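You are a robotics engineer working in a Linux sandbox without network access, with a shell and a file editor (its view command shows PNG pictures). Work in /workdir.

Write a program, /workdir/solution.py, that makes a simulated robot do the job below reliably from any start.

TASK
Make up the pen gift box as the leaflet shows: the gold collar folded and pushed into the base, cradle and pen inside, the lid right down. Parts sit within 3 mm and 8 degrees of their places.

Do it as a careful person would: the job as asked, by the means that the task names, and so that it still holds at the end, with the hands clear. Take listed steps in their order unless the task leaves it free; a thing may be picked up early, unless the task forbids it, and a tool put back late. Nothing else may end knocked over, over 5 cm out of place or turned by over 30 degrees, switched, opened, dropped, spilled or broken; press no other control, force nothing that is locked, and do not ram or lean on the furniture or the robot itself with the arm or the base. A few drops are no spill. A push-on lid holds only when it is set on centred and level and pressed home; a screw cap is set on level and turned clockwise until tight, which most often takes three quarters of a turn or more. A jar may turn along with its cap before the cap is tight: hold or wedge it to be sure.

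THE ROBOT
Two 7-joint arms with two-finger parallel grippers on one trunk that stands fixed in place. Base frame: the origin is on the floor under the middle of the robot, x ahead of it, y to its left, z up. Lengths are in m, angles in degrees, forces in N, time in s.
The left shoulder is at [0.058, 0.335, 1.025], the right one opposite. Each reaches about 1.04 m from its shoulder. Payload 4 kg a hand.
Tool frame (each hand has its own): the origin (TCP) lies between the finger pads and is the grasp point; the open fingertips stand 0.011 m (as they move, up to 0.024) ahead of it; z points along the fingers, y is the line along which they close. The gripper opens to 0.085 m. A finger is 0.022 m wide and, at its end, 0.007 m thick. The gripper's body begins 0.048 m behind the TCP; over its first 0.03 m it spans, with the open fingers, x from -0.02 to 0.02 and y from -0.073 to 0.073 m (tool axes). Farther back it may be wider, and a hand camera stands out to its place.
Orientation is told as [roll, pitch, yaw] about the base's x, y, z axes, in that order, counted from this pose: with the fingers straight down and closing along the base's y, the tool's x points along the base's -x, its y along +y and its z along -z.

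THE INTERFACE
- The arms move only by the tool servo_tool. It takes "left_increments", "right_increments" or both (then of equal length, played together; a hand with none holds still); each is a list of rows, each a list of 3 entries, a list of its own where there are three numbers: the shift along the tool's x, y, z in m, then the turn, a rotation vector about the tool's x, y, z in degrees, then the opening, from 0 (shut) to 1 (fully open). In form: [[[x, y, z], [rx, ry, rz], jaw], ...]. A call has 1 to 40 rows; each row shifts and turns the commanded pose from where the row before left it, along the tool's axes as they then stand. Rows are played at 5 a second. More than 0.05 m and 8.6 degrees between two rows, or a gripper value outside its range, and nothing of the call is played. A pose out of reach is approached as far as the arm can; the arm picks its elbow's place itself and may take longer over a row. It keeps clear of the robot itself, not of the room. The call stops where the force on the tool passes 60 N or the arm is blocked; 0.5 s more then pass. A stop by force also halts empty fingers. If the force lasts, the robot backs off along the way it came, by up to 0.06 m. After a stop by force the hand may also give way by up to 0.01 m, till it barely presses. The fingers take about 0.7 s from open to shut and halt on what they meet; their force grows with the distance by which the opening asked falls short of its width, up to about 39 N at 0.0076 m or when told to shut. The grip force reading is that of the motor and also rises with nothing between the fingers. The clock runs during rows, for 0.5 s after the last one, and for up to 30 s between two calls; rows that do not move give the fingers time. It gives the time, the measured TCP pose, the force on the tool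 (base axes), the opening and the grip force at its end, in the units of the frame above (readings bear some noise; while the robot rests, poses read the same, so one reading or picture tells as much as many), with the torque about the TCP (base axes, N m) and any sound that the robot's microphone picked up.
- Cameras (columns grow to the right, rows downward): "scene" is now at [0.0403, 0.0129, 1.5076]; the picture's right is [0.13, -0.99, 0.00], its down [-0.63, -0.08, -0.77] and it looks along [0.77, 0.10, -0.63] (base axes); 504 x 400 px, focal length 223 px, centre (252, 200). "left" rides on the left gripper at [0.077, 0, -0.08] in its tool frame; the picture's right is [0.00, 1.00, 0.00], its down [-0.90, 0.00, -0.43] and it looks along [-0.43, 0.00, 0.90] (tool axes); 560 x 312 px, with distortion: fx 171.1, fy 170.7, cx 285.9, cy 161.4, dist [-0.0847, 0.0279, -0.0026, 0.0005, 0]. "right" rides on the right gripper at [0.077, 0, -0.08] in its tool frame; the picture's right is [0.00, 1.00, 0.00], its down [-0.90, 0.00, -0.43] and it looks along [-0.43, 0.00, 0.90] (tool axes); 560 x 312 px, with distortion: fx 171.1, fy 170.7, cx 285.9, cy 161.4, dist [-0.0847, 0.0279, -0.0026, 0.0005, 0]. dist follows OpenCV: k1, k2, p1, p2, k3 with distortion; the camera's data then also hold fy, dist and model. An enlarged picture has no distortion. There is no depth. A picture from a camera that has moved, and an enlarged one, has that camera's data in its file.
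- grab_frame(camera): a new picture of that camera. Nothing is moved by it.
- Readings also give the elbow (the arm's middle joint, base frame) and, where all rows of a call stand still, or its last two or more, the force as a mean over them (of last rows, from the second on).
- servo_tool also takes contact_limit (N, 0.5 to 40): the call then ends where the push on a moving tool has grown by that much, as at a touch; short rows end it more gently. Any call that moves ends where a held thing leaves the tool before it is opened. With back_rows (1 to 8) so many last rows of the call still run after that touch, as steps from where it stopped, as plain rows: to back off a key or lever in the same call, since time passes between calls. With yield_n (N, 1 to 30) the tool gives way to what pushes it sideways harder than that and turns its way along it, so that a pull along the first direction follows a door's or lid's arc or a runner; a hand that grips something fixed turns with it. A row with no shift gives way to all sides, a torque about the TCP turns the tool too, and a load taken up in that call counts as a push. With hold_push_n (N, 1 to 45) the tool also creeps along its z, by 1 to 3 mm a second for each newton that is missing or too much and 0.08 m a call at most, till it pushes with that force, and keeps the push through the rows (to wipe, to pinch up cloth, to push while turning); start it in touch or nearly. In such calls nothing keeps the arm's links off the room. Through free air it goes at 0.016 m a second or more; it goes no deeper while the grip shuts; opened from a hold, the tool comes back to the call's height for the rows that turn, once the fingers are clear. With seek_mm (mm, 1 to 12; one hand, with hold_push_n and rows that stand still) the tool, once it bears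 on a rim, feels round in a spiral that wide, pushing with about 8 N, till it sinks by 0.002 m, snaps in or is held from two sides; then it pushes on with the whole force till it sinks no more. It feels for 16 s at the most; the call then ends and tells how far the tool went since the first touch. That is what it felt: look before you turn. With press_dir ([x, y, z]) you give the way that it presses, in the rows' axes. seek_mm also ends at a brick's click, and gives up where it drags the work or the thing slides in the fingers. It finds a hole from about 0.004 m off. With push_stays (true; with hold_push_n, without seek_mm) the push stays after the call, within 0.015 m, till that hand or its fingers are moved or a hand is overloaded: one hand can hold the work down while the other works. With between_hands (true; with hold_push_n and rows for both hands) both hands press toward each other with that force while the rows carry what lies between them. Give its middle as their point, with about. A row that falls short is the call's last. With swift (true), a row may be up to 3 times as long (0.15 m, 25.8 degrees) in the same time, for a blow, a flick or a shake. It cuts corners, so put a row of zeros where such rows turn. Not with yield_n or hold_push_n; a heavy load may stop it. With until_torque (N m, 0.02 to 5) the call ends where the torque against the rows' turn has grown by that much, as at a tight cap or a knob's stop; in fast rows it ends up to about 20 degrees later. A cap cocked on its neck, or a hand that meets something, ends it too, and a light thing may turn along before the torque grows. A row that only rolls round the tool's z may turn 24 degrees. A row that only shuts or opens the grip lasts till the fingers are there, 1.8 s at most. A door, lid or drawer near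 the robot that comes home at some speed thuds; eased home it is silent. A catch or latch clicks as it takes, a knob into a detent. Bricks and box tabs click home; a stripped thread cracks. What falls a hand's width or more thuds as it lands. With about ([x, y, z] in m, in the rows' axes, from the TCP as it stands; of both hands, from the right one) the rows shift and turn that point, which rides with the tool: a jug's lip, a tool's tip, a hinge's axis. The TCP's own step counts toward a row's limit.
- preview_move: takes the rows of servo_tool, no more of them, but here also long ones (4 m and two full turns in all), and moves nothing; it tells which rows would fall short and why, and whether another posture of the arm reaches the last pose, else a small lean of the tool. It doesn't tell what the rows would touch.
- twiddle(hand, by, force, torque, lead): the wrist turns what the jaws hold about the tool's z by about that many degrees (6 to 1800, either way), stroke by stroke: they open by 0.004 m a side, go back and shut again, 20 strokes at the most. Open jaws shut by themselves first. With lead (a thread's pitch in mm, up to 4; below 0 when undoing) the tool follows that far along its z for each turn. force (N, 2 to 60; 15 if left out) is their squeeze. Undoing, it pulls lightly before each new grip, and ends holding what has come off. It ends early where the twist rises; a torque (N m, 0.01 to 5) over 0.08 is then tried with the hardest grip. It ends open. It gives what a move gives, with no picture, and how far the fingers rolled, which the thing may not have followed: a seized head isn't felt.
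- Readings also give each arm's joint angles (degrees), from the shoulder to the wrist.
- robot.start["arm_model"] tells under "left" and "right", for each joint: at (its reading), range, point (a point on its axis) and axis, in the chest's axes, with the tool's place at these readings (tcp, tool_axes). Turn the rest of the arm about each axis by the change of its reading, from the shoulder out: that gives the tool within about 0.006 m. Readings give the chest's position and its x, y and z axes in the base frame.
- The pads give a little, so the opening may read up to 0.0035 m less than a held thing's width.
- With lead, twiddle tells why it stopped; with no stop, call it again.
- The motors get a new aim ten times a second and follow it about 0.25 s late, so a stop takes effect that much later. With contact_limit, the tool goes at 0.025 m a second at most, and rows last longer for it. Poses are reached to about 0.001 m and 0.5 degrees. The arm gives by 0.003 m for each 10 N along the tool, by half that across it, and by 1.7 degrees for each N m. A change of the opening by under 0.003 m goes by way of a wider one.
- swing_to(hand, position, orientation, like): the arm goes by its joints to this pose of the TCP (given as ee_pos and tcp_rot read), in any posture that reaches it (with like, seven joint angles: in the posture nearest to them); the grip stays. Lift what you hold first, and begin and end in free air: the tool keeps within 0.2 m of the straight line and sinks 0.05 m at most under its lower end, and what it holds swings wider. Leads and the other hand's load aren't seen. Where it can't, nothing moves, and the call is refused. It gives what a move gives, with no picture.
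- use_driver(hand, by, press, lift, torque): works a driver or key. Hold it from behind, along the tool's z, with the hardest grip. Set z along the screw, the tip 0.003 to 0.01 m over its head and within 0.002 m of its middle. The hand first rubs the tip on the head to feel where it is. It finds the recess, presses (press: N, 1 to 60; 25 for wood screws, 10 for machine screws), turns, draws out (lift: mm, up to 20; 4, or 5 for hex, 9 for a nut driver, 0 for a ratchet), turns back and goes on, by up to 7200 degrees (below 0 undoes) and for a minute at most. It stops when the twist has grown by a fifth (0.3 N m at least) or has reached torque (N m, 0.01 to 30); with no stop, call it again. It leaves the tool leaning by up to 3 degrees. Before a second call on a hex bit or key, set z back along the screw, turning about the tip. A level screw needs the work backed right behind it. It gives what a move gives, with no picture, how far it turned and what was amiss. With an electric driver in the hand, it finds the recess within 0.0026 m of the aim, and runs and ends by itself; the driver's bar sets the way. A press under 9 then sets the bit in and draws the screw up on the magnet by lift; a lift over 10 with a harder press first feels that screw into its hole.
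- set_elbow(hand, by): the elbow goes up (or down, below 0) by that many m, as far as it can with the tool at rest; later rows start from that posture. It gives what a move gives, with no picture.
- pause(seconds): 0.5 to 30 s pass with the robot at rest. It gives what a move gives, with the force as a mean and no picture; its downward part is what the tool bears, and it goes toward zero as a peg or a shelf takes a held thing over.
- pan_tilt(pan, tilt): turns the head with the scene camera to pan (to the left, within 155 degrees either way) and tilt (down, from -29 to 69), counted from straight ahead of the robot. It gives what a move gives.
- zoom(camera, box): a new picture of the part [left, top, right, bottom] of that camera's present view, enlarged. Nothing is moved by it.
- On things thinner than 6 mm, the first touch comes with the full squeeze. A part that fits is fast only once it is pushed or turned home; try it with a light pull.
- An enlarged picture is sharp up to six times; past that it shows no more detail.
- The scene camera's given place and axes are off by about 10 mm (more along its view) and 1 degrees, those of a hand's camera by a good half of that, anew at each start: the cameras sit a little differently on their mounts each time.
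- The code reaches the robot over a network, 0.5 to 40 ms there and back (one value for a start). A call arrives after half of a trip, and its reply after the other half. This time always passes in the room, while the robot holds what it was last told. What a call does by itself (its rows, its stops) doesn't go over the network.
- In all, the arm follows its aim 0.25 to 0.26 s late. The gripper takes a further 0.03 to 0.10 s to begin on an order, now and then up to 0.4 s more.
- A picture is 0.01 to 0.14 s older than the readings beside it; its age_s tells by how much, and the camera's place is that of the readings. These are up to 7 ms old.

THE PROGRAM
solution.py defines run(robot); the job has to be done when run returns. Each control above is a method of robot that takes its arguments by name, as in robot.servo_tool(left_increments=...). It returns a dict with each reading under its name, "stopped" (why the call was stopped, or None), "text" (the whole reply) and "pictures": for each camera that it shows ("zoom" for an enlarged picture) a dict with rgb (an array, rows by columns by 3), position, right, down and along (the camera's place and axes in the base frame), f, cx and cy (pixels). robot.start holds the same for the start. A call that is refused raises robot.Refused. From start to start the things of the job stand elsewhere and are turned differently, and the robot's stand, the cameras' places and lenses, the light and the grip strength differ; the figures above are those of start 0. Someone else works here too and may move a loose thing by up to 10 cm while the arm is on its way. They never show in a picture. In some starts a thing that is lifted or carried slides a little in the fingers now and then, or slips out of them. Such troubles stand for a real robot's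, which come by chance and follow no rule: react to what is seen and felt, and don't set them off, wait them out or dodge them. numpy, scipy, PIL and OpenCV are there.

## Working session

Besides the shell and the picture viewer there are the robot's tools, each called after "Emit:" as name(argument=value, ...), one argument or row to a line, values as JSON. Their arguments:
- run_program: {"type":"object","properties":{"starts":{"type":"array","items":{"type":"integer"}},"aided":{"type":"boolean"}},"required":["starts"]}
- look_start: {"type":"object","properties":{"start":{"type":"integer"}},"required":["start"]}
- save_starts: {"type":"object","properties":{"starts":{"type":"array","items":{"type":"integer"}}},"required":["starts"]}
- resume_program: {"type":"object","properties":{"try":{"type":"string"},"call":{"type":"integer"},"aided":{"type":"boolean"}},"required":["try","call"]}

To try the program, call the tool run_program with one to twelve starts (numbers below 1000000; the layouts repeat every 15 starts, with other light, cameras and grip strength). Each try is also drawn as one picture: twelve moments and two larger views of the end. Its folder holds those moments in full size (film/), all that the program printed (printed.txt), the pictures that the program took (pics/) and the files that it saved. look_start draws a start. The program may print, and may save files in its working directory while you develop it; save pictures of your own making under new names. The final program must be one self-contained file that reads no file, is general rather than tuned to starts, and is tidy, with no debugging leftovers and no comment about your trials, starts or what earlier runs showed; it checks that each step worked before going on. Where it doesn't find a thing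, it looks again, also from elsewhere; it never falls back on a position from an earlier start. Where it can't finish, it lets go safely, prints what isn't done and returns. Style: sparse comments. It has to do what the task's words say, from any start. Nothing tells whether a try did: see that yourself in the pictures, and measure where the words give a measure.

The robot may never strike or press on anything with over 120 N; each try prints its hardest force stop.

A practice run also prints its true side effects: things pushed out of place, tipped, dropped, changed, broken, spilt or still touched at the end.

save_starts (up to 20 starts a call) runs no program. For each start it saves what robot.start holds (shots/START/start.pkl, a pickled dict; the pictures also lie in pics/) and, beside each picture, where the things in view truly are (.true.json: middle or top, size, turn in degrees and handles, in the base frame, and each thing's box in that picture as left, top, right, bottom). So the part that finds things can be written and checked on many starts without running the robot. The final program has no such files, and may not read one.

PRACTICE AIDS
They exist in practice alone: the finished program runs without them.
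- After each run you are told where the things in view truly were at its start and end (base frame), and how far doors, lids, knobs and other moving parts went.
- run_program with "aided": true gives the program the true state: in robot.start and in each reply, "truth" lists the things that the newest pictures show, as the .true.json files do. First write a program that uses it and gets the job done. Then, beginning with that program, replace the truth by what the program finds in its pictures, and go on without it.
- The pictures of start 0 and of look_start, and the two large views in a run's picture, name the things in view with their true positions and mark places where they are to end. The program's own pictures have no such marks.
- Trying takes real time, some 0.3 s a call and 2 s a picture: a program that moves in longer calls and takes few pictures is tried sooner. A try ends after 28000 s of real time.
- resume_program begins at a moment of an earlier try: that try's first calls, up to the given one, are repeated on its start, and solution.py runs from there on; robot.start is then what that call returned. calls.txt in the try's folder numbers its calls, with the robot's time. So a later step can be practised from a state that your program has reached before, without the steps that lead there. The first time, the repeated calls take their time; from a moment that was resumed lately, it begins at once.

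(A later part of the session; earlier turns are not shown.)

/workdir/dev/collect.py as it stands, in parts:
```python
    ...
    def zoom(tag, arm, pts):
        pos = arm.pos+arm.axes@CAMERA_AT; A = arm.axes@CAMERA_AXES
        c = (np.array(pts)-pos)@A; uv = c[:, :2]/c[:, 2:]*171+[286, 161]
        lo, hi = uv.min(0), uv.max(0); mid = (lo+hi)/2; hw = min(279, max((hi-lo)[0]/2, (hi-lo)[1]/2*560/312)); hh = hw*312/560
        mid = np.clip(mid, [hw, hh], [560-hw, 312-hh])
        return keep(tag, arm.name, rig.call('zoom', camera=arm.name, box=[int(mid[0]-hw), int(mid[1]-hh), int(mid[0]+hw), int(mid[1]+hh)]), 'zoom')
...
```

```bash
cd /workdir; sed -n 261,520p dev/src/60_job.py
```

```text
            raise Setback('the fingers missed the card')

    def crease_wall(self, holder, worker, collar, k):
        start = collar.form[k]
        worker.move(*self.wall_pose(collar, k, start, 0.135), 0.032)
        self.pinch(worker, *self.wall_pose(collar, k, start))
        bends = [*np.linspace(start, 112, 19)[1:], *np.linspace(112, 60, 8)[1:]]
        holder.load.form[k] = self.bends[k] = self.SPRUNG
        self.rig.play({worker: [(*self.wall_pose(collar, k, bend), 0.0) for bend in bends]})
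        worker.move(gap=0.017, rows=3)
        worker.move(worker.p - collar.R[:, 0] * 0.06)

    def crease_tabs(self, holder, worker, collar):
        """Takes a tab in each hand and bends both; gives the tray as it then hangs."""
        worker.move(*self.pinch_pose(worker, collar, 3, out=0.078), 0.036)
        self.pinch(worker, *self.pinch_pose(worker, collar, 3))
        worker.carry(collar)
        worker.origin, holder.load = holder.origin, None
        holder.move(gap=0.068, rows=3)
        holder.move(holder.p + Z * 0.04)
        seen = self.see_collar(collar.nudged([0, 0, -0.005, 0, 3.5, 0, 0, 0, -3.5, 3.5]), [holder])
        holder.move(holder.p + collar.R[:, 0] * 0.05)
        holder.travel(*self.pinch_pose(holder, seen, 2, out=0.09), 0.036)
        holder.raise_elbow(self.table + 0.4)
        self.pinch(holder, *self.pinch_pose(holder, seen, 2))
        holder.carry(seen)
        holder.move(*self.pinch_pose(holder, collar, 2, seen.form[2]), rows=3)
        turns = [(seen.form[2], collar.form[3]), (55, 115), (115, 55), (self.HELD, self.HELD)]
        bends = np.vstack([np.linspace(a, b, int(np.abs(np.subtract(a, b)).max() / 5) + 2)[1:] for a, b in zip(turns, turns[1:])])
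        self.bends = np.r_[collar.form[:2], self.SPRUNG, self.SPRUNG]
        self.rig.play({arm: [(*self.pinch_pose(arm, collar, k, bend), 0.0) for bend in bends[:, k - 2]] for arm, k in ((holder, 2), (worker, 3))})
        DBG.say('swept', holder.force, worker.force)  #DBG
        return Thing('collar', collar.p, collar.R, [*collar.form[:2], self.HELD, self.HELD])

    def carry_tray(self, tray, place, height, step=0.02):
        """Moves both hands together so that the tray comes to a height over a place."""
        p, R = place.p + Z * height, place.facing(tray.R[:, 0]).R
        turn = turn_of(R @ tray.R.T)
        n = int(max(np.linalg.norm(p - tray.p) / step, np.linalg.norm(turn) / 4)) + 1
        for arm in self.arms:
            arm.carry(tray)
        self.rig.play({arm: [(tray.p + (p - tray.p) * t + spin(turn * t) @ (arm.p - tray.p), spin(turn * t) @ arm.R, arm.gap)
                             for t in [*np.arange(1, n + 1) / n, 1.0]] for arm in self.arms})
        return tray.placed(p, R)

    def release_tray(self, tray):
        self.things['collar'] = Thing('collar', tray.p, tray.R, [*tray.form[:2], self.SPRUNG, self.SPRUNG])
        for arm in self.arms:
            arm.load = None
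        self.rig.play({arm: arm.line(gap=0.017, rows=4) for arm in self.arms})
        self.rig.play({arm: arm.line(arm.p - arm.R[:, 2] * 0.05, rows=4) for arm in self.arms})

    def off_centre(self, tray):
        """How far the worse end of the tray is beside its place over the base."""
        base = self.things['base'].facing(tray.R[:, 0])
        return max(np.abs((tray.at(end) - base.at(end)) @ base.R)[:2].max() for end in (X * HINGE_X, -X * HINGE_X))

    def set_with_both(self, tray):
        base = self.things['base']
        tray = self.carry_tray(tray, base, 0.085)
        for height in (0.05, 0.03, 0.03, 0.03):
            tray = self.carry_tray(tray, base, height)
            if not self.box_stands(self.picture('scene', base.points(), 0.04)):
                raise Setback('the base has been moved')
            tray = self.see_collar(tray, self.arms)
            if height < 0.04 and self.off_centre(tray) < 0.001:
                break
        self.release_tray(self.carry_tray(tray, base, BASE_HEIGHT, 0.004))

    def fold_collar(self):
        """Creases all four walls in the air; gives the tray, held by both tabs."""
        holder = self.take_blank()
        worker = self.rig.other(holder)
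        station = Thing('collar', [0.6, 0, self.table + 0.144], spin(90 * holder.side * Z))
        holder.travel(*holder.load.hand_for(station))
        p, R = self.wall_pose(station, 0, 0, 0.17)
        worker.travel(p + Z * 0.04, R, 0.032)
        collar = self.present(holder, station)
        for k in sorted((0, 1), key=lambda k: station.flap(k, 0)[0][0]):
            for _ in range(3):
                if collar.form[k] < self.CREASED:
                    self.crease_wall(holder, worker, collar, k)
                    collar = self.present(holder, station)
        return self.crease_tabs(holder, worker, collar)

    def set_with_one(self, arm):
        p, R = self.hover(arm)
        arm.lower(p, 2.5)
        DBG.say('tray down', (arm.pos - p) * 1e3, arm.force, DBG.where('base', 'collar'))  #DBG
        self.things['collar'] = arm.carried
        self.let_go(arm, 0.016)

    def press_collar(self):
        base = self.things['base']
        arm, bottom, R = self.presser(base, FLOOR + CARD, 0.076)
        tray = self.things['collar'] = self.see_collar(self.things['collar'], [arm])
        DBG.say('on rim', self.off_centre(tray), tray.lean, DBG.where('base', 'collar'))  #DBG
        if self.off_centre(tray) > 0.0025 or abs(tray.R[2, 1]) > sin(2.3):
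            raise Setback('the collar does not sit squarely on the base')
        arm.move(bottom + Z * 0.026, step=0.02)
        arm.settle(0.001)
        short = arm.lower(bottom, 20, 0.016)
        DBG.say('pressed', short, arm.force, arm.width, (arm.pos-bottom)*1e3, DBG.where('base'))  #DBG
        arm.move(np.r_[bottom[:2], arm.pos[2] + 0.012], step=0.006)
        self.rise(arm, 0.12)
        if short > 0.003:
            raise Setback('the collar did not go down')
        del self.things['base'], self.things['collar']
        self.box, self.things['box'] = 'box', Thing('box', base.p, base.R)
        self.measure_box(arm)

    def collar_step(self):
        self.prepare()
        if self.box == 'base':
            if min(self.find('collar').form[2:]) < 20:
                self.set_with_both(self.fold_collar())
            else:
                self.set_with_one(self.take_tray())
            self.press_collar()

    def check_packed(self, name):
        """Gives up on a part that the last measurement does not show in its place."""
        part, seat = self.things[name], self.seated(name)
        off = (part.p - seat.p) @ seat.R
        if part.match < 0.55 or np.hypot(*off[:2]) > 0.0026:
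            self.packed.remove(name)
            raise Setback(f'the {name} is not in its place')

    def pack(self, name, insert):
        self.prepare()
        if name not in self.packed:
            arm = self.fetch(name)
            insert(arm)
            self.packed.append(name)
            self.measure_box(arm)
        self.check_packed(name)

    def insert_cradle(self, arm):
        for _ in range(4):
            p, R = self.hover(arm)
            short = arm.lower(p, 6, 0.008)
            DBG.say('cradle down', (arm.pos - p) * 1e3, arm.force)  #DBG
            if short < 0.008:
                return self.let_go(arm, 0.0033)
            arm.move(p + Z * self.CARRY, step=0.015)
        raise Setback('the cradle does not go in')

    def insert_pen(self, arm):
        p, R = self.hover(arm)
        arm.move(p + Z * 0.008, rows=3)
        arm.settle(0.0005)
        arm.lower(p, 2.5, 0.002)
        DBG.say('pen down', (arm.pos - p) * 1e3, arm.force)  #DBG
        self.let_go(arm, 0.005)

    def insert_lid(self, arm):
        for _ in range(4):
            p, R = self.hover(arm)
            short = arm.lower(p, 14, 0.012)
            DBG.say('lid push', (arm.pos - p) * 1e3, arm.force, arm.read('torque'))  #DBG
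            if short < 0.004:
                return self.let_go(arm)
            arm.move(p + Z * 0.04, step=0.01)
        raise Setback('the lid does not go on')

    def lid_step(self):
        self.prepare()
        if self.box == 'box':
            self.insert_lid(self.fetch('lid'))
            box = self.things['box']
            self.box, self.packed = 'closed', []
            self.things = {'closed': Thing('closed', box.p, box.R)}
        arm, top, _ = self.presser(self.things['closed'], BASE_HEIGHT + LID_HEIGHT, 0.076)
        arm.move(top + Z * 0.014, step=0.02)
        short = arm.lower(top - Z * 0.003, 12, 0.008) - 0.003
        DBG.say('lid press', short, arm.force, arm.read('torque'))  #DBG
        self.rise(arm, 0.1)
        self.measure_box(arm)
        if short > 0.003 or self.measured.form[0] > 0.003:
            raise Setback('the lid is not right down')

    def recover(self):
        """Frees the hands: what they still hold is set down, what they have lost is noted."""
        for arm in self.arms:
            arm.sync()
        bearer = max(self.arms, key=lambda arm: (bool(arm.load), arm.gripping))
        if bearer.load:
            held, holders = bearer.carried, [arm for arm in self.arms if arm.gripping]
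            if len(holders) == 2 and all(arm.load for arm in holders):
                self.put_tray_back(held)
            elif holders:
                carrier = bearer if bearer.gripping else holders[0]
                carrier.carry(held)
                carrier.origin = bearer.origin
                self.release(self.rig.other(carrier))
                self.put_back(carrier)
            else:
                self.lose(held.name, held.p)
        for arm in self.arms:
            self.release(arm)

    def release(self, arm):
        if arm.load or arm.gap == 0:
            self.let_go(arm, 0.016 if arm.gap == 0 else 0.0033)
        self.park(arm)

    def put_tray_back(self, tray):
        support = self.things['support']
        if self.tray_reach(support) > 0 and abs(wrap(support.yaw - 90, 180)) < 35 and not self.crowding(support.spread(), 'support')[1]:
            place, height = support, BLOCK_HEIGHT
        else:
            place, height = self.free_spot('collar', lambda spot: (self.tray_reach(spot), 0)), 0.0
        tray = self.carry_tray(tray, tray, max(0.0, self.table + 0.07 - tray.p[2]))
        tray = self.carry_tray(tray, place, 0.07)
        self.release_tray(self.carry_tray(tray, place, height + 0.004, 0.008))

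    def work(self):
        steps = {'measuring the table': self.calibrate,
                 'collar': self.collar_step,
                 'cradle': lambda: self.pack('cradle', self.insert_cradle),
                 'pen': lambda: self.pack('pen', self.insert_pen),
                 'lid': self.lid_step}
        left, setbacks = list(steps), 0
        while left and setbacks < 5:
            try:
                if setbacks:
                    self.recover()
                DBG.step(left[0])  #DBG
                steps[left[0]]()
                DBG.say('DONE', left[0], DBG.where('base', 'collar', 'cradle', 'pen', 'lid'))  #DBG
                left, setbacks = left[1:], 0
            except Setback as why:
                print(f'{left[0]}: {why}')
                DBG.trace()  #DBG
                setbacks += 1
        with suppress(Setback):
            self.recover()
        print('Not done: ' + ', '.join(left) if left else 'The gift box is made up.')


def run(robot):
    DBG.begin(robot)  #DBG
    Job(robot).work()
    DBG.end()  #DBG
```

```bash
cd /workdir; ls runs/027_start7 runs/027_start7/pics | head -40; sed -n 294,308p runs/027_start7/calls.txt | cut -c1-600; grep -E "^(29[5-9]|30[0-6]) " runs/027_start7/joints.txt; grep -h "pen down" runs/02[67]_*/log.txt; grep -h -A3 "pen down" runs/02[67]_*/log.txt | grep -E "STOP|MOVED"
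```

```text
runs/027_start7:
calls.txt
film
film.png
fits.pkl
joints.txt
log.txt
pics
printed.txt
solution.py

runs/027_start7/pics:
000_left.json
000_left.png
000_right.json
000_right.png
000_scene.json
000_scene.png
007_scene.json
007_scene.png
008_zoom.json
008_zoom.png
012_zoom.json
012_zoom.png
015_zoom.json
015_zoom.png
019_zoom.json
019_zoom.png
022_zoom.json
022_zoom.png
026_zoom.json
026_zoom.png
031_zoom.json
031_zoom.png
035_zoom.json
035_zoom.png
038_zoom.json
038_zoom.png
042_zoom.json
042_zoom.png
294 405.8 s zoom
295 406.1 s zoom
296 407.2 s servo_tool
297 408.1 s servo_tool
298 409.3 s servo_tool
299 410.3 s servo_tool
300 411.1 s servo_tool
301 413.1 s servo_tool
302 414.8 s servo_tool
303 415.6 s servo_tool
304 416.9 s servo_tool
305 418.8 s servo_tool
306 419.8 s pause
307 419.9 s zoom
308 423.0 s servo_tool
296 pack>insert_pen>hover>move               L [-23  19   2  93  -1  69  25] [451. 502. 997.] R [ 33  66 -19  42   8  65  47] [593. 158. 806.]
297 insert_pen>hover>settle>move             L [-23  19   2  93  -1  69  25] [451. 502. 997.] R [ 33  66 -19  43   8  64  47] [591. 158. 804.]
298 <lambda>>pack>insert_pen>move            L [-23  19   2  93  -1  69  25] [451. 502. 997.] R [ 33  67 -18  43   9  64  47] [591. 158. 792.]
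299 <lambda>>pack>insert_pen>lower           L [-23  19   2  93  -1  69  25] [451. 502. 997.] R [ 33  67 -18  43   9  64  47] [591. 158. 791.]
300 pack>insert_pen>lower>move               L [-23  19   2  93  -1  69  25] [451. 502. 997.] R [ 33  67 -18  43   9  64  47] [592. 158. 790.]
301 pack>insert_pen>let_go>move              L [-23  19   2  93  -1  69  25] [451. 502. 997.] R [ 33  67 -18  43   9  63  47] [591. 159. 789.]
302 pack>insert_pen>let_go>move              L [-23  19   2  93  -1  69  25] [451. 502. 997.] R [ 33  67 -18  43   9  63  47] [591. 158. 789.]
303 pack>insert_pen>let_go>move              L [-23  19   2  93  -1  69  25] [451. 502. 997.] R [ 33  67 -18  43   9  63  47] [591. 158. 789.]
304 pack>insert_pen>let_go>move              L [-23  19   2  93  -1  69  25] [451. 502. 997.] R [ 33  64 -19  40   8  70  47] [591. 157. 849.]
305 measure_box>measure>look_from>travel     L [-23  19   2  93  -1  69  25] [451. 502. 997.] R [40 48 -4 68  4 50 -2] [552. 122. 864.]
306 measure>sight>picture>rest               L [-23  19   2  93  -1  69  25] [451. 502. 997.] R [40 48 -4 68  4 50 -2] [552. 122. 864.]
[249 346s] pen down [ 0.27 -0.15  7.22] [ 0.2 -1.1  6.1]
[301 409s] pen down [ 0.67 -0.3   1.92] [-0.2 -0.6  2.5]
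[273 364s] pen down [1.25 0.05 5.41] [-0.5 -0.8  3.1]
[262 362s] pen down [ 0.13 -1.23  5.09] [-3.2  0.5  8.9]
[296 410s] pen down [ 0.24 -0.04  1.31] [-1.4 -0.4  4.5]
[278 382s] pen down [ 0.87 -0.22  2.35] [-0.3  0.1  3.1]
[258 359s] pen down [0.29 0.43 3.2 ] [ 0.  -0.2  1.7]
[251 342s] pen down [0.28 0.17 3.85] [-1.6  0.3  3.1]
[265 357s] pen down [0.58 0.37 4.12] [-0.2  1.3  3.5]
[253 345s] pen down [-0.06  0.12  3.61] [-0.2  0.7  4.2]
[300 411s] pen down [0.29 0.34 5.97] [-0.4 -1.9  2.8]
[260 354s] pen down [-0.09  0.01  3.06] [1.3 0.4 3.2]
[258 366s] pen down [0.51 0.42 5.53] [-0.6 -0.1  4.2]
[254 346s] MOVED velvet pen cradle [0.564, -0.15, 0.755] 90.0 -> [0.564, -0.151, 0.815] 90.0 tilt 1 hand 0.09 pack>insert_pen>let_go>move
[254 346s] MOVED lacquer pen [0.564, -0.148, 0.767] 90.0 -> [0.565, -0.15, 0.827] 90.0 tilt 4 hand 0.08 pack>insert_pen>let_go>move
[255 349s] MOVED velvet pen cradle [0.564, -0.151, 0.815] 90.0 -> [0.563, -0.149, 0.755] 89.0 tilt 0 hand 0.07 measure_box>measure>look_from>travel
[256 349s] MOVED velvet pen cradle [0.574, 0.226, 0.755] -90.0 -> [0.575, 0.227, 0.816] -90.0 tilt 2 hand 0.09 pack>insert_pen>let_go>move
[256 349s] MOVED lacquer pen [0.574, 0.226, 0.767] -90.0 -> [0.575, 0.227, 0.827] -90.0 tilt 11 hand 0.08 pack>insert_pen>let_go>move
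[257 351s] MOVED velvet pen cradle [0.575, 0.227, 0.816] -90.0 -> [0.575, 0.226, 0.755] -90.0 tilt 0 hand 0.07 measure_box>measure>look_from>travel
[301 413s] MOVED lacquer pen [0.592, 0.162, 0.773] 89.0 -> [0.591, 0.162, 0.767] 88.0 tilt 118 hand 0.02 pack>insert_pen>let_go>move
[302 415s] STOP stopped in row 1 (right hand): the held thing left the tool; the commanded pose is now the measured one pack>insert_pen>let_go>move
[304 417s] MOVED velvet pen cradle [0.592, 0.162, 0.755] 88.0 -> [0.591, 0.16, 0.815] 88.0 tilt 0 hand 0.09 pack>insert_pen>let_go>move
```

```bash
cd /workdir; sed -n '/===== cradle/,$p' runs/027_start12/log.txt | cut -c1-260
```

```text
[168 253s] ===== cradle
[172 263s] #27 lid  scene [ 756.7 -244.2  739.6] tilt [0. 0.]  m [0.59] err [-1.3 -0.2 -0.4] yaw -0.2
[172 263s] stands 0.9259 [-0.43 -0.27 -0.02] -0.8805
[172 263s] spot box [700.   -30.   739.57] 90.0 score 0.0219
[175 269s] #28 box  right [745.  -44.9 739.7] tilt [ 0. -0.] [88.1 86.1 88.3 88.2  0.4] m [0.86] err [-0.   0.1 -0.3] yaw 0.2
[176 269s] #29 lid  right [ 758.4 -244.5  739.6] tilt [0. 0.]  m [0.8] err [ 0.4 -0.5 -0.4] yaw -0.5
[179 272s] #30 box  right [747.5 -45.3 742. ] tilt [-0.1 -6.2] [88.1 86.  88.2 88.1  0.4] m [0.97 0.96] err [ 1.2 -0.3  1.9] yaw 0.4
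[179 272s] grip box 1.8044 gap 0.072 tilt 16.1287 at [-3.31  0.   26.01] None
[183 282s] grasp right box width 0.0594 force 26.7 [-0.7 -0.1  0.9] [0.5  0.09 1.13]
[186 284s] #31 box held right [748.6 -45.1 800.2] tilt [-0.6 -5.5] [88.5 86.  88.2 88.1  0.3] m [0.83] err [0.4 0.  1.2] yaw 0.2 t0
[189 286s] #32 box held right [700.4 -29.6 800.9] tilt [0.2 0.3] [88.7 85.8 88.2 88.1  0.3] m [0.85] err [ 0.4 -0.7 -0.1] yaw -0.2 t5
[199 299s] #33 box  right [698.9 -30.2 739.7] tilt [ 0. -0.] [88.5 85.5 88.1 87.9  0.4] m [0.84] err [-1.1 -0.2 -0.3] yaw 0.2
[202 302s] #34 box  right [700.4 -30.1 742.7] tilt [-0.2 -2.5] [89.2 85.7 88.6 88.4  0.4] m [0.92 0.95] err [-0.1 -0.1  2.7] yaw 0.2
[203 302s] aim 0.8938 [-0.19 -3.21  7.16 -0.18  0.   -0.54]
[208 315s] #35 cradle  left [819.6 153.9 739.6] tilt [0. 0.]  m [0.97] err [-0.4 -0.1 -0.4] yaw 0.3
[211 318s] #36 cradle  left [819.6 153.7 739.8] tilt [ 0. -0.]  m [0.97 0.94] err [-0.4 -0.3 -0.2] yaw 0.3
[211 318s] grip cradle 1.7822 gap 0.032 tilt 15.0 at [ 4.53  0.   33.57] None
[215 324s] grasp left cradle width 0.0179 force 20.9 [0.  0.  0.4] [ 0.17  0.33 -0.12]
[218 326s] #37 cradle held left [819.6 153.1 799.9] tilt [ 0.3 -0.1]  m [0.9] err [-0.4 -0.9 -0.1] yaw 0.3 t0
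[221 330s] stands 0.9675 [-0.28 -0.17 -0.01] -0.2596
[222 330s] #38 cradle held left [701.6 -30.8 804.9] tilt [ 1.5 -2.2]  m [0.63 0.91] err [ 0.1 -1.1  1.8] yaw 0.4 t2
[225 334s] stands 0.9756 [-0.3  -0.15 -0.01] -0.1992
[226 334s] #39 cradle held left [701.5 -30.4 791.4] tilt [ 0.1 -2.5]  m [0.58 0.94] err [ 0.  -0.5  2.4] yaw 0.3 t3
[233 347s] cradle down [ 0.28  0.22 -0.66] [-1.7  1.3  7.6]
[239 354s] #40 box  left [699.7 -30.5 739.7] tilt [ 0. -0.] [88.7 86.4 88.5 88.2  0.5] m [0.96] err [-0.3 -0.5 -0.3] yaw 0.2
[242 357s] #41 box  left [699.9 -30.3 739.7] tilt [ 0. -0.] [88.4 86.6 88.5 88.   0.6] m [0.95 0.97] err [-0.1 -0.3 -0.3] yaw 0.2
[242 357s] #42 cradle packed left [701.  -28.9 744.3] tilt [ 0.1 -0. ]  m [0.13 0.94] err [ 1.   0.1 -0.7] yaw 0.3
[243 357s] aim 0.8462 [-0.85  5.65 -8.    0.26  0.03  0.01]
[243 357s] SETBACK the cradle is not in its place at work:1616 > <lambda>:1607 > pack:1523 > check_packed:1514
[245 364s] ===== cradle
[247 365s] #43 lid  scene [ 758.2 -243.4  739.6] tilt [0. 0.]  m [0.58] err [ 0.2  0.6 -0.4] yaw 0.4
[247 365s] stands 0.9868 [-0.26  0.63  0.  ] -0.3853
[250 371s] #44 cradle  left [711.5 -31.5 739.6] tilt [0. 0.]  m [0.78] err [11.5 -2.5 -5.4] yaw 0.3
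[253 374s] #45 cradle  left [700.4 -28.8 745. ] tilt [-0.2 -2.6]  m [0.82 0.84] err [-0.1  0.3  0. ] yaw 0.2
[256 378s] #46 cradle  left [711.4 -31.6 739.6] tilt [-0.  0.]  m [0.78] err [11.4 -2.6 -5.4] yaw 0.2
[259 381s] #47 cradle  left [700.7 -28.9 745. ] tilt [-0.6 -4. ]  m [0.78 0.92] err [-0.1  0.2  0. ] yaw 0.6
[262 385s] #48 cradle  left [710.9 -31.3 739.6] tilt [0. 0.]  m [0.88] err [10.9 -2.3 -5.4] yaw 0.2
[265 387s] #49 cradle  left [700.7 -28.8 744.5] tilt [-0.5 -3.7]  m [0.8  0.94] err [-0.1  0.3 -0.5] yaw 0.5
[268 391s] #50 cradle  left [711.  -31.4 739.6] tilt [0. 0.]  m [0.91] err [11.  -2.4 -5.4] yaw 0.2
[271 394s] #51 cradle  left [711.  -31.5 739.6] tilt [-0.  0.]  m [0.9 0. ] err [11.  -2.5 -5.4] yaw 0.2
[272 394s] #52 cradle  left [700.4 -28.9 743.9] tilt [ 0.7 -4.4]  m [0.93] err [-0.4 -0.  -1.2] yaw 0.4
[272 394s] SETBACK the cradle does not lie still at work:1616 > <lambda>:1607 > pack:1519 > fetch:1230 > approach:1031
[274 401s] ===== cradle
[276 402s] #53 lid  scene [ 758.2 -243.4  739.6] tilt [0. 0.]  m [0.6] err [ 0.2  0.6 -0.4] yaw 0.3
[276 402s] stands 0.9494 [-0.24  0.38  0.  ] -0.3834
[279 408s] #54 cradle  left [710.9 -31.6 739.6] tilt [0. 0.]  m [0.85] err [10.9 -2.6 -5.4] yaw 0.2
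[282 411s] #55 cradle  left [700.6 -28.9 744.7] tilt [-0.2 -3.2]  m [0.93 0.89] err [-0.   0.1 -0.3] yaw 0.6
[285 415s] #56 cradle  left [711.3 -31.7 739.6] tilt [0. 0.]  m [0.84] err [11.3 -2.7 -5.4] yaw 0.2
[288 417s] #57 cradle  left [702.2 -28.4 746.7] tilt [-2.9  1.9]  m [0.85 0.8 ] err [2.6 1.2 1.7] yaw -0.1
[291 421s] #58 cradle  left [711.9 -31.  739.6] tilt [0. 0.]  m [0.76] err [11.9 -2.  -5.4] yaw 0.3
[294 424s] #59 cradle  left [700.3 -28.7 745.1] tilt [-0.6 -3.9]  m [0.84 0.93] err [-0.4  0.4  0. ] yaw 0.2
[297 428s] #60 cradle  left [711.2 -31.6 739.6] tilt [-0.  0.]  m [0.87] err [11.2 -2.6 -5.4] yaw 0.2
[300 431s] #61 cradle  left [702.4 -28.6 746.2] tilt [-2.2  5.9]  m [0.89 0.69] err [3.5 0.8 1.1] yaw -0.2
[300 431s] SETBACK the cradle does not lie still at work:1616 > <lambda>:1607 > pack:1519 > fetch:1230 > approach:1031
[302 437s] ===== cradle
[304 438s] #62 lid  scene [ 758.2 -243.4  739.6] tilt [0. 0.]  m [0.6] err [ 0.2  0.6 -0.4] yaw 0.4
[304 438s] stands 0.9747 [-0.15  0.73  0.  ] -0.2998
[307 444s] #63 cradle  right [712.8 -26.5 739.6] tilt [-0.  0.]  m [0.9] err [12.8  2.5 -5.4] yaw 0.3
[310 447s] #64 cradle  right [700.8 -29.4 744.4] tilt [ 0.7 -3.3]  m [0.76 0.82] err [ 0.1 -0.5 -0.7] yaw 0.3
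[313 451s] #65 cradle  right [711.6 -26.3 739.6] tilt [-0.  0.]  m [0.84] err [11.6  2.7 -5.4] yaw 0.2
[316 454s] #66 cradle  right [702.6 -29.6 747. ] tilt [ 3.7 -1. ]  m [0.75 0.7 ] err [ 2.4 -1.4  2. ] yaw 0.4
[319 457s] #67 cradle  right [712.2 -26.7 739.6] tilt [-0.  0.]  m [0.77] err [12.2  2.3 -5.4] yaw 0.2
[322 460s] #68 cradle  right [701.  -29.8 744.4] tilt [ 0.9 -4.5]  m [0.86 0.84] err [ 0.1 -1.  -0.7] yaw 0.5
[325 464s] #69 cradle  right [711.7 -26.6 739.6] tilt [-0.  0.]  m [0.9] err [11.7  2.4 -5.4] yaw 0.3
[328 467s] #70 cradle  right [703.  -30.  748.5] tilt [ 4.1 -4.1]  m [0.84 0.67] err [ 2.2 -1.8  3.4] yaw 0.5
[328 467s] SETBACK the cradle does not lie still at work:1616 > <lambda>:1607 > pack:1519 > fetch:1230 > approach:1031
[330 474s] ===== cradle
[332 475s] stands 0.95 [-0.27  0.56  0.  ] -0.4184
[335 480s] #71 cradle  left [711.  -32.1 739.6] tilt [0. 0.]  m [0.89] err [11.  -3.1 -5.4] yaw 0.2
[338 483s] #72 cradle  left [700.5 -28.9 744.8] tilt [-0.3 -3.9]  m [0.9  0.87] err [-0.2  0.2 -0.2] yaw 0.6
[341 487s] #73 cradle  left [711.2 -31.5 739.6] tilt [-0.  0.]  m [0.84] err [11.2 -2.5 -5.4] yaw 0.2
[344 490s] #74 cradle  left [702.2 -28.3 746.6] tilt [-2.8  4. ]  m [0.87 0.73] err [3.  1.2 1.5] yaw -0.1
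[347 494s] #75 cradle  left [712.1 -29.9 739.6] tilt [-0.  0.]  m [0.88] err [12.1 -0.9 -5.4] yaw 0.2
[350 496s] #76 cradle  left [700.3 -28.6 745. ] tilt [-0.5 -4.1]  m [0.92 0.87] err [-0.5  0.5 -0.1] yaw 0.1
[353 500s] #77 cradle  left [711.1 -31.2 739.6] tilt [-0.  0.]  m [0.85] err [11.1 -2.2 -5.4] yaw 0.2
[356 503s] #78 cradle  left [702.  -28.2 746.6] tilt [-3.3  1.8]  m [0.93 0.76] err [2.4 1.5 1.6] yaw 0.4
[356 503s] SETBACK the cradle does not lie still at work:1616 > <lambda>:1607 > pack:1519 > fetch:1230 > approach:1031
[358 510s] end cpu 70.0994
```

```bash
cd /workdir; grep -l "MOVED velvet pen cradle.*let_go" runs/02*/log.txt; for f in $(grep -l "MOVED velvet pen cradle.*let_go" runs/02[5-7]*/log.txt); do echo $f; grep -B8 -m1 "MOVED velvet pen cradle.*let_go" $f | cut -c1-200; done; ls dev; cat dev/build.py; ls dev/x*.py | tail -3; cat $(ls -t dev/x*.py | head -1)
```

```text
runs/022_start2/log.txt
runs/027_start11/log.txt
runs/027_start14/log.txt
runs/027_start7/log.txt
runs/027_start11/log.txt
[225 317s] grip pen 1.1149 gap 0.026 tilt 5.2119 at [-1.2   0.   24.92] None
[232 326s] grasp right pen width 0.0121 force 13.8 [-0.2  0.6  0.5] [-0.2  -0.81  0.16]
[235 328s] #38 pen held right [621.1 -19.  800.7] tilt [ 1.3 -0.1] [0.] m [0.96] err [-1.   0.   0.7] yaw -0.3
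[238 332s] stands 0.9598 [-0.12  0.06  0.  ] 0.0427
[239 332s] #39 pen held right [ 562.3 -150.5  799.6] tilt [-0.5 -0.1] [0.4] m [0.85 0.81] err [-0.7 -0.5 -0.4] yaw -0.5
[242 334s] stands 0.9559 [-0.13  0.03  0.  ] 0.0147
[243 334s] #40 pen held right [ 562.3 -150.4  789. ] tilt [ 0.  -0.1] [0.4] m [0.8  0.85] err [ 0.3 -1.4  0. ] yaw -0.5
[251 342s] pen down [0.28 0.17 3.85] [-1.6  0.3  3.1]
[254 346s] MOVED velvet pen cradle [0.564, -0.15, 0.755] 90.0 -> [0.564, -0.151, 0.815] 90.0 tilt 1 hand 0.09 pack>insert_pen>let_go>move
runs/027_start14/log.txt
[229 321s] grip pen 1.6175 gap 0.026 tilt 12.7826 at [-3.62  0.   27.16] None
[236 329s] grasp left pen width 0.012 force 22.4 [ 0.  -0.3 -0.6] [ 0.49  0.79 -0.14]
[239 332s] #38 pen held left [ 591.9 -152.1  799.3] tilt [0.8 0.3] [0.1] m [0.96] err [-0.1 -0.1 -0.7] yaw 0.4
[242 336s] stands 0.8494 [0.12 0.04 0.  ] -0.058
[243 336s] #39 pen held left [573.4 227.3 802.2] tilt [ 0.7 -0.2] [0.2] m [0.89 0.96] err [0.4 0.4 0.2] yaw 0.0
[246 338s] stands 0.877 [0.06 0.1  0.  ] -0.0872
[247 338s] #40 pen held left [572.2 227.2 790.9] tilt [ 0.1 -0.1] [0.3] m [0.81 0.93] err [ 0.2  0.2 -0.1] yaw -0.1
[253 345s] pen down [-0.06  0.12  3.61] [-0.2  0.7  4.2]
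[256 349s] MOVED velvet pen cradle [0.574, 0.226, 0.755] -90.0 -> [0.575, 0.227, 0.816] -90.0 tilt 2 hand 0.09 pack>insert_pen>let_go>move
runs/027_start7/log.txt
[287 398s] #48 pen held right [ 594.3 -319.1  802.8] tilt [-4.2  0. ] [-0.] m [0.96] err [-0.2  0.  -0.2] yaw 0.3
[290 403s] stands 0.9895 [-0.02  0.03  0.  ] -0.0751
[291 403s] #49 pen held right [593.1 161.1 802.1] tilt [-0.7 -0.1] [0.2] m [0.93 0.99] err [ 0.1 -1.   0.1] yaw -0.0
[294 406s] stands 0.9897 [-0.05  0.04  0.  ] -0.0205
[295 406s] #50 pen held right [593.5 160.6 790.5] tilt [ 0.3 -0.1] [0.3] m [0.89 0.94] err [ 0.5 -0.4 -0.5] yaw -0.0
[300 411s] pen down [0.29 0.34 5.97] [-0.4 -1.9  2.8]
[301 413s] MOVED lacquer pen [0.592, 0.162, 0.773] 89.0 -> [0.591, 0.162, 0.767] 88.0 tilt 118 hand 0.02 pack>insert_pen>let_go>move
[302 415s] STOP stopped in row 1 (right hand): the held thing left the tool; the commanded pose is now the measured one pack>insert_pen>let_go>move
[304 417s] MOVED velvet pen cradle [0.592, 0.162, 0.755] 88.0 -> [0.591, 0.16, 0.815] 88.0 tilt 0 hand 0.09 pack>insert_pen>let_go>move
base.py
build.py
collect.py
data.py
e1.py
e2.py
e3.py
e4.py
e5.py
e6.py
e7.py
e8.py
e9.py
ed.py
kin.py
layouts.py
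lib.py
model.py
refit.py
show.py
src
src_v1
src_v2
sum.py
t1.py
t2.py
t3.py
t4.py
x1.py
x2.py
x3.py
import glob, sys, re
final = 'final' in sys.argv
files = sorted(glob.glob('/workdir/dev/src/[1-8]*.py')) + ([] if final else ['/workdir/dev/src/90_debug.py'])
s = ''.join(open(f).read() for f in files)
if final: s = ''.join(l for l in s.splitlines(True) if '#DBG' not in l)
for extra in sys.argv[1:]:
    if extra.endswith('.py'): s += '\n' + open(extra).read()
open('/workdir/solution.py', 'w').write(s.rstrip('\n') + '\n')
compile(s, 'solution.py', 'exec'); print(len(s.splitlines()), 'lines')
dev/x1.py
dev/x2.py
dev/x3.py
def run(robot):
    print([k for k in robot.start])
    def T(r, n): return next((o for o in r.get('truth') or [] if o['name'] == n), None)
    def step(dz, n=1):
        r = robot.servo_tool(right_increments=[[[0, 0, dz/n], [0, 0, 0], 0.076/0.085]]*n + [[[0,0,0],[0,0,0],0.076/0.085]])
        b, c = T(r, 'pen box base'), T(r, 'gold card collar')
        print(np.round(np.array(r['right_ee_pos'])*1e3, 1), r['right_ft_force'], r['right_torque'], r['right_width'], b and b['centre'], c and (c['centre'], c.get('tilt')), {o['name'].split()[3][0]: round(o['now']) for o in r.get('truth') or [] if 'wall' in o['name']}, r['stopped'])
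        return r
    r = step(0.0)
    for i in range(30):
        r = step(0.002)
        if r['right_ft_force'][2] > 45: break
```

```bash
cd /workdir; cat dev/show.py; cat dev/lib.py; cat dev/sum.py; cat dev/ed.py
```

```text
import sys; sys.path.insert(0, '/workdir')
from dev.lib import *
ims, labels = [], []
for a in sys.argv[1:]:
    if ':' not in a: continue
    run, ns = a.split(':')
    for n in ns.split(','):
        views, t, f = replay(run, int(n))
        for v in views: ims.append(draw(v, [] if 'raw' in sys.argv else [t], 1.3, 'raw' not in sys.argv)); labels.append(f'{run} #{n} {t.name}')
sheet(ims, 2, labels=labels)
import glob, pickle, numpy as np
from dev.data import *
for f in sorted(glob.glob('/workdir/dev/src/[1-8]*.py')): exec(compile(open(f).read(), f, 'exec'))
class DBG:
    say = fit = step = trace = staticmethod(lambda *a, **k: None)
NAMES = {'base': 'pen box base', 'box': 'pen box base', 'closed': 'pen box base', 'collar': 'gold card collar', 'cradle': 'velvet pen cradle', 'pen': 'lacquer pen', 'lid': 'pen box lid', 'rest': 'pen rest'}
np.set_printoptions(precision=2, suppress=True, linewidth=200)
def fits(run):
    with open(glob.glob(f'/workdir/runs/{run}/fits.pkl')[0], 'rb') as f:
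        while True:
            try: yield pickle.load(f)
            except EOFError: return
def views_of(f):
    views = []
    for v in f['views']:
        c = Camera(v['cam'][0]); c.white, c.offset = v['cam'][1:]
        views.append(View(c, dict(v['pic'], rgb=cv2.imdecode(v['png'], 1)), [Solid(n, 'pen' if n == 'pen' else t, p) for n, t, p in v['about']]))
    return views
def replay(run, n):
    f = next(x for x in fits(run) if x['n'] == n)
    return views_of(f), Thing(*f['thing']), f
def err(thing, f):
    o = f['truth'][NAMES[thing.name]]; h = 0.00075 if thing.name == 'collar' else o['size'][2]/2
    return np.r_[(thing.at([0, 0, h])-o['centre'])*1e3, wrap(thing.yaw-o['yaw'], 180)]
def draw(view, things=(), scale=1.5, occl=True):
    im = cv2.resize(view.rgb.astype(np.uint8), None, fx=scale, fy=scale, interpolation=cv2.INTER_CUBIC)
    def P(uv): return tuple(int(x) for x in ((np.array(uv)+0.5)*scale-0.5)*16)
    if occl:
        g = np.stack(np.meshgrid(np.arange(0, view.size[0], 2.), np.arange(0, view.size[1], 2.)), -1)
        m = cv2.resize(view.hidden(g).astype(np.uint8), im.shape[1::-1], interpolation=cv2.INTER_NEAREST)
        cv2.drawContours(im, cv2.findContours(m, cv2.RETR_LIST, cv2.CHAIN_APPROX_SIMPLE)[0], -1, (0, 120, 255), 1)
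    for t in things:
        parts = t.parts()
        for r, c in zip(*outline(view, t.name, parts, 0.0)):
            g = borders(view, c, r[None, 6:], r[None, 3:5], 3)[0]
            cv2.circle(im, P(r[6:]), 16, (0, 255, 0) if abs(g) < 0.6 else (0, 255, 255) if abs(g) < 1.3 else (255, 0, 255), -1, cv2.LINE_AA, 4)
    return im
def maps(view, names=('black', 'green', 'gold')):
    return (np.dstack([view.maps[n] for n in names])*255).astype(np.uint8)
import sys, glob, re
pat = sys.argv[2] if len(sys.argv) > 2 else 'SETBACK|MOVED|STOP|NOTE|DONE lid'
for d in sorted(glob.glob(f'/workdir/runs/{sys.argv[1]}*'), key=lambda d: (d.split('_start')[0], int(d.split('start')[1]))):
    print('--', d.split('/')[-1])
    try: L = [l for l in open(d+'/log.txt') if re.search(pat, l)]
    except OSError: continue
    for l in L[:int(sys.argv[3]) if len(sys.argv) > 3 else 12]: print('  ', l.rstrip()[:200])
class F:
    def __init__(self, name):
        import glob
        self.path = glob.glob(f'/workdir/dev/src/{name}*.py')[0]; self.s = open(self.path).read()
    def rep(self, a, b):
        assert self.s.count(a) == 1, (self.s.count(a), a)
        self.s = self.s.replace(a, b); return self
    def sub(self, a, b, new):
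        assert self.s.count(a) == 1, (self.s.count(a), a)
        i = self.s.index(a); j = self.s.index(b, i)
        self.s = self.s[:i] + new + self.s[j:]; return self
    def __enter__(self): return self
    def __exit__(self, kind, *a):
        if kind is None: open(self.path, 'w').write(self.s)
```

```bash
cd /workdir; cat > dev/x4.py <<'EOF'
def run(robot):
    def T(r, n): return next((o for o in r.get('truth') or [] if o['name'] == n), None)
    def step(dz, gap, n=1):
        r = robot.servo_tool(right_increments=[[[0, 0, dz/n], [0, 0, 0], gap/0.085]]*n)
        print(dz, gap, np.round(np.array(r['right_ee_pos'])*1e3, 1), r['right_ft_force'], r['right_width'], r['right_gripper_force'], [(T(r, k) or {}).get('centre') for k in ('velvet pen cradle', 'lacquer pen')], r['stopped'])
        return r
    print(robot.start['right_ee_pos'], robot.start['right_width'], robot.start['right_ft_force'])
    robot.zoom(camera='right', box=[190, 130, 390, 242])
    step(0, 0.0166, 3)
    robot.zoom(camera='right', box=[190, 130, 390, 242])
    step(0, 0.0166, 1)
    step(0, 0.0166, 1)
    for i in range(4):
        step(-0.002, 0.0166)
    robot.zoom(camera='right', box=[190, 130, 390, 242])
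EOF
python3 dev/build.py dev/x4.py
```

```text
1724 lines
```

Emit:
resume_program(
  try="027_start7",
  call=300,
  aided=true,
)

```text
start 7: the program ran to its end; ended at 417 s after 10 calls; force stops 0; side effects: none; picture: runs/028_start7/film.png
truly, at the start (base frame, m): pen box base middle [0.783, 0.039, 0.752], turned -86.0 degrees; gold card collar middle [0.637, -0.064, 0.753], turned -80.0 degrees; velvet pen cradle middle [0.756, 0.229, 0.751], turned -119.0 degrees; lacquer pen middle [0.594, -0.321, 0.749], turned -17.0 degrees; pen box lid middle [0.843, -0.19, 0.75], turned -99.0 degrees; pen rest middle [0.634, -0.32, 0.745], turned -82.0 degrees; gold card collar right wall middle [0.655, -0.161, 0.753], turned to -0.0 degrees (shut 90.0, open 0.0); gold card collar left wall middle [0.62, 0.033, 0.753], turned to -0.0 degrees (shut 90.0, open 0.0); gold card collar front wall middle [0.596, -0.071, 0.753], turned to -0.0 degrees (shut 90.0, open 0.0); gold card collar back wall middle [0.679, -0.056, 0.753], turned to -0.0 degrees (shut 90.0, open 0.0)
truly, at the end (base frame, m): pen box base middle [0.592, 0.161, 0.752], turned -90.0 degrees; gold card collar middle [0.592, 0.161, 0.744], turned -90.0 degrees; velvet pen cradle middle [0.593, 0.161, 0.755], turned 90.0 degrees; lacquer pen middle [0.593, 0.162, 0.767], turned 90.0 degrees; pen box lid middle [0.843, -0.19, 0.75], turned -99.0 degrees; gold card collar front wall middle [0.566, 0.161, 0.76], turned to 87.2 degrees (shut 90.0, open 0.0); gold card collar back wall middle [0.618, 0.161, 0.76], turned to 88.8 degrees (shut 90.0, open 0.0); gold card collar right wall middle [0.592, 0.079, 0.76], turned to 88.9 degrees (shut 90.0, open 0.0); gold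 card collar left wall middle [0.593, 0.244, 0.76], turned to 87.8 degrees (shut 90.0, open 0.0); wooden block middle [0.637, -0.064, 0.746], turned -80.0 degrees
truly, parts that move: gold card collar right wall turns from 90 (shut) to 0 (open) degrees: -0 at the start, -4.6 to 89.6 on the way, 88.9 at the end; gold card collar left wall turns from 90 (shut) to 0 (open) degrees: -0 at the start, -4 to 96.1 on the way, 87.8 at the end; gold card collar front wall turns from 90 (shut) to 0 (open) degrees: -0 at the start, -0 to 87.6 on the way, 87.2 at the end; gold card collar back wall turns from 90 (shut) to 0 (open) degrees: -0 at the start, -0 to 89.1 on the way, 88.8 at the end
[0.5917, 0.1585, 0.7905] 0.0114 [-0.9, -1.2, 2.7]
0 0.0166 [591.2 158.8 790.2] [-0.4, -0.1, 2.5] 0.0166 0.2 [[0.593, 0.162, 0.755], [0.593, 0.162, 0.767]] None
0 0.0166 [591.2 158.8 790.2] [0.9, -0.5, 3.2] 0.0166 0.2 [[0.593, 0.162, 0.755], [0.593, 0.162, 0.767]] None
0 0.0166 [591.2 158.8 790.2] [-0.2, 0.2, 3.3] 0.0166 0.2 [[0.593, 0.162, 0.755], [0.593, 0.162, 0.767]] None
-0.002 0.0166 [591.1 157.8 790.4] [-0.4, 1.1, 1.0] 0.0166 0.0 [[0.593, 0.161, 0.755], [0.593, 0.162, 0.767]] None
-0.002 0.0166 [590.5 157.2 792.8] [0.8, 0.3, 0.8] 0.0166 0.0 [[0.593, 0.161, 0.755], [0.593, 0.162, 0.767]] None
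-0.002 0.0166 [590.9 157.1 795.5] [0.6, 0.4, 0.3] 0.0166 0.0 [[0.593, 0.161, 0.755], [0.593, 0.162, 0.767]] None
-0.002 0.0166 [590.9 156.2 797.2] [-0.2, -0.1, -0.3] 0.0166 0.1 [[0.593, 0.161, 0.755], [0.593, 0.162, 0.767]] None
```

```bash
cd /workdir; ls runs/028_start7/pics | tail; python3 - <<'EOF'
import glob, cv2, numpy as np
fs = sorted(glob.glob('runs/028_start7/pics/*zoom.png'))[-3:]
ims = [cv2.imread(f) for f in fs]
cv2.imwrite('/tmp/t.png', np.vstack([np.hstack(ims[:2]), np.hstack([ims[2], ims[2]*0])]))
print([i.shape for i in ims])
EOF
```

```text
340_zoom.json
340_zoom.png
342_zoom.json
342_zoom.png
349_zoom.json
349_zoom.png
[(312, 560, 3), (312, 560, 3), (312, 560, 3)]
```

View /tmp/t.png

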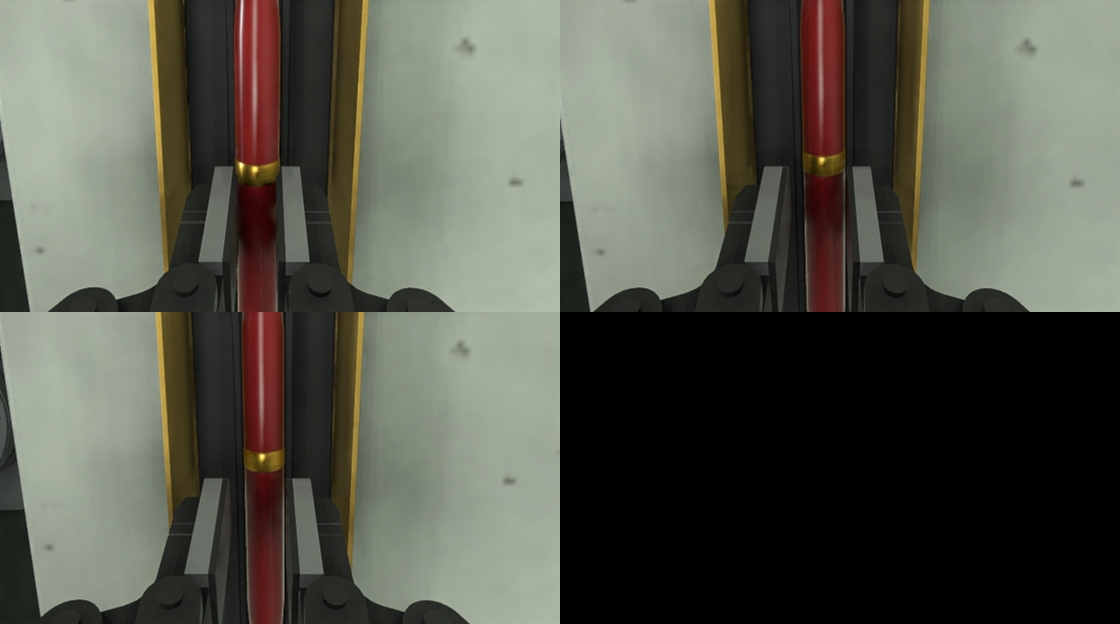

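```bash
cd /workdir; python3 dev/show.py 027_start12:42 027_start7:44; grep -h "packed" runs/02[67]_*/log.txt | cut -c1-170
```

```text
[211 304s] #34 cradle packed left [576.1 -90.1 743.6] tilt [-0.2  0. ]  m [0.89 0.92] err [ 0.1 -0.1 -0.4] yaw 0.3
[258 357s] #43 cradle packed right [576.6 -90.  744.9] tilt [-0.1 -0. ]  m [0.86 0.89] err [-0.4  0.   0.9] yaw 0.4
[258 357s] #44 pen packed right [576.3 -88.2 763. ] tilt [0.4 0. ]  m [0.95 0.96] err [-0.7  1.8  2. ] yaw 0.4
[259 357s] SETBACK the pen is not in its place at work:1611 > <lambda>:1603 > pack:1518 > check_packed:1509
[310 420s] #54 cradle packed left [577.5 -89.5 743.5] tilt [-0.5 -0. ]  m [0.84 0.86] err [-0.5 -0.4 -0.5] yaw 0.6
[310 420s] #55 pen packed left [577.5 -89.4 760.6] tilt [0.1 0. ]  m [0.98 0.94] err [-0.5  0.6 -0.4] yaw 0.5
[233 321s] #40 cradle packed left [594.4  58.5 744.7] tilt [0. 0.]  m [0.92 0.93] err [ 0.4 -0.5  0.7] yaw -0.5
[282 373s] #50 cradle packed right [596.1  59.1 745.2] tilt [-0.1  0. ]  m [0.76 0.92] err [0.1 0.1 1.2] yaw 0.1
[282 373s] #51 pen packed right [595.5  57.5 762.6] tilt [-0.2  0. ]  m [0.97 0.95] err [-0.5 -1.5  1.6] yaw 0.2
[220 315s] #36 cradle packed left [583.9 265.  744. ] tilt [-0.  0.]  m [0.76 0.89] err [-0.1 -0.   0. ] yaw 0.0
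[271 374s] #44 cradle packed left [584.1 262.5 743.9] tilt [-0.2  0. ]  m [0.81 0.89] err [ 0.1 -0.6 -0.1] yaw 0.2
[271 374s] #45 pen packed left [584.6 264.2 761.1] tilt [-0.2  0. ]  m [0.97 0.7 ] err [0.6 0.2 0.1] yaw 0.3
[238 343s] #38 cradle packed left [ 582.2 -240.5  744.5] tilt [-0.2  0. ]  m [0.85 0.86] err [ 0.2 -0.5  0.5] yaw 0.0
[305 422s] #52 cradle packed right [ 582.1 -240.2  744.9] tilt [-0.  0.]  m [0.88 0.85] err [ 0.1 -0.2  0.9] yaw -0.4
[305 422s] #53 pen packed right [ 582.1 -241.4  763.3] tilt [-0.1  0. ]  m [0.97 0.96] err [ 0.1 -1.4  2.3] yaw -0.3
[238 334s] #36 cradle packed left [ 582.6 -284.5  744.7] tilt [-0.2  0. ]  m [0.88 0.86] err [-0.4 -0.4  0.7] yaw -0.2
[287 398s] #45 cradle packed right [ 582.9 -285.7  745.2] tilt [-0.  0.]  m [0.97 0.82] err [-0.1 -0.7  1.2] yaw 0.4
[287 398s] #46 pen packed right [ 583.2 -286.5  761.4] tilt [-0.1  0. ] [0.2] m [0.97 0.97] err [ 0.2 -1.5  0.4] yaw 0.4
[219 314s] #35 cradle packed left [ 574.3 -135.1  744.5] tilt [-0.1  0. ]  m [0.85 0.95] err [ 0.3 -0.1  0.5] yaw -0.6
[267 370s] #43 cradle packed right [ 574.9 -135.1  745. ] tilt [-0.2  0. ]  m [0.96 0.93] err [-0.1 -0.1  1. ] yaw -0.2
[267 370s] #44 pen packed right [ 575.  -133.5  761.4] tilt [-0.1  0. ] [0.1] m [0.96 0.94] err [0.  0.5 0.4] yaw -0.1
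[317 429s] #53 cradle packed left [ 572.1 -133.3  744.7] tilt [-0.3  0. ]  m [0.92 0.92] err [ 0.1 -0.2  0.7] yaw 0.0
[317 429s] #54 pen packed left [ 572.7 -132.   760.8] tilt [ 0.1 -0. ] [0.] m [0.98 0.96] err [ 0.7  0.  -0.2] yaw 0.1
[214 303s] #35 cradle packed left [ 564.4 -150.   744.5] tilt [ 0. -0.]  m [0.65 0.92] err [-0.6 -0.   0.5] yaw -0.0
[260 353s] #43 cradle packed right [ 563.2 -149.2  744.7] tilt [0.3 0. ]  m [0.97 0.72] err [ 0.2 -0.2  0.7] yaw 0.3
[260 353s] #44 pen packed right [ 563.1 -147.   760.9] tilt [0.3 0. ] [0.] m [0.97 0.86] err [ 0.1  1.1 -0.1] yaw 0.4
[242 357s] #42 cradle packed left [701.  -28.9 744.3] tilt [ 0.1 -0. ]  m [0.13 0.94] err [ 1.   0.1 -0.7] yaw 0.3
[243 357s] SETBACK the cradle is not in its place at work:1616 > <lambda>:1607 > pack:1523 > check_packed:1514
[224 313s] #35 cradle packed left [ 574.1 -284.2  744.3] tilt [-0.2 -0. ]  m [0.84 0.89] err [ 0.1 -0.1  0.3] yaw -0.4
[274 369s] #44 cradle packed right [ 575.4 -285.1  744.8] tilt [-0.2 -0. ]  m [0.88 0.91] err [0.3 1.  0.8] yaw -0.1
[274 369s] #45 pen packed right [ 575.2 -285.   760.8] tilt [0.4 0. ] [0.1] m [0.97 0.63] err [ 0.2 -0.  -0.2] yaw 0.1
[217 304s] #35 cradle packed left [574.8 226.3 744.5] tilt [-0.6 -0. ]  m [0.91 0.69] err [0.8 0.4 0.5] yaw -0.2
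[262 358s] #43 cradle packed left [575.3 226.2 744.8] tilt [-0.1  0. ]  m [0.88 0.46] err [0.3 0.2 0.8] yaw -0.1
[262 358s] #44 pen packed left [575.3 224.4 760.6] tilt [-0.3  0. ] [0.2] m [0.98 0.77] err [ 0.3 -0.6 -0.4] yaw 0.0
[267 376s] #44 cradle packed left [591.5 161.2 744.5] tilt [ 0.5 -0. ]  m [0.91 0.93] err [-0.5  0.1  0.5] yaw 0.4
[310 424s] #53 cradle packed right [591.2 162.4 744.8] tilt [0. 0.]  m [0.18 0.03] err [  7.2   3.4 -27.2] yaw 5.8
[310 424s] #54 pen packed right [591.2 161.2 760.8] tilt [ 0. -0.] [0.] m 0 err [151.2 -87.8 760.8] yaw 20.9
[311 424s] SETBACK the pen is not in its place at work:1616 > <lambda>:1608 > pack:1523 > check_packed:1514
[219 310s] #35 cradle packed left [585.3 105.5 744.7] tilt [-0.5  0. ]  m [0.87 0.76] err [0.3 0.6 0.7] yaw 0.2
[269 364s] #44 cradle packed right [583.6 105.3 745.2] tilt [-0.  0.]  m [0.85 0.9 ] err [0.6 0.3 1.2] yaw -0.3
[269 364s] #45 pen packed right [584.1 106.8 761.7] tilt [ 0.1 -0. ] [0.1] m [0.97 0.97] err [1.1 0.8 0.7] yaw -0.2
[217 319s] #34 cradle packed left [583.8 239.9 743.9] tilt [ 0.2 -0. ]  m [0.79 0.87] err [-0.2 -0.1 -0.1] yaw 0.2
[267 377s] #43 cradle packed left [583.7 240.1 744.3] tilt [-0.1 -0. ]  m [0.79 0.92] err [-0.3  0.1  0.3] yaw 0.7
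[267 377s] #44 pen packed left [583.8 240.6 760.2] tilt [-0.2 -0. ] [0.2] m [0.97 0.96] err [-0.2  0.7 -0.8] yaw 0.7
```

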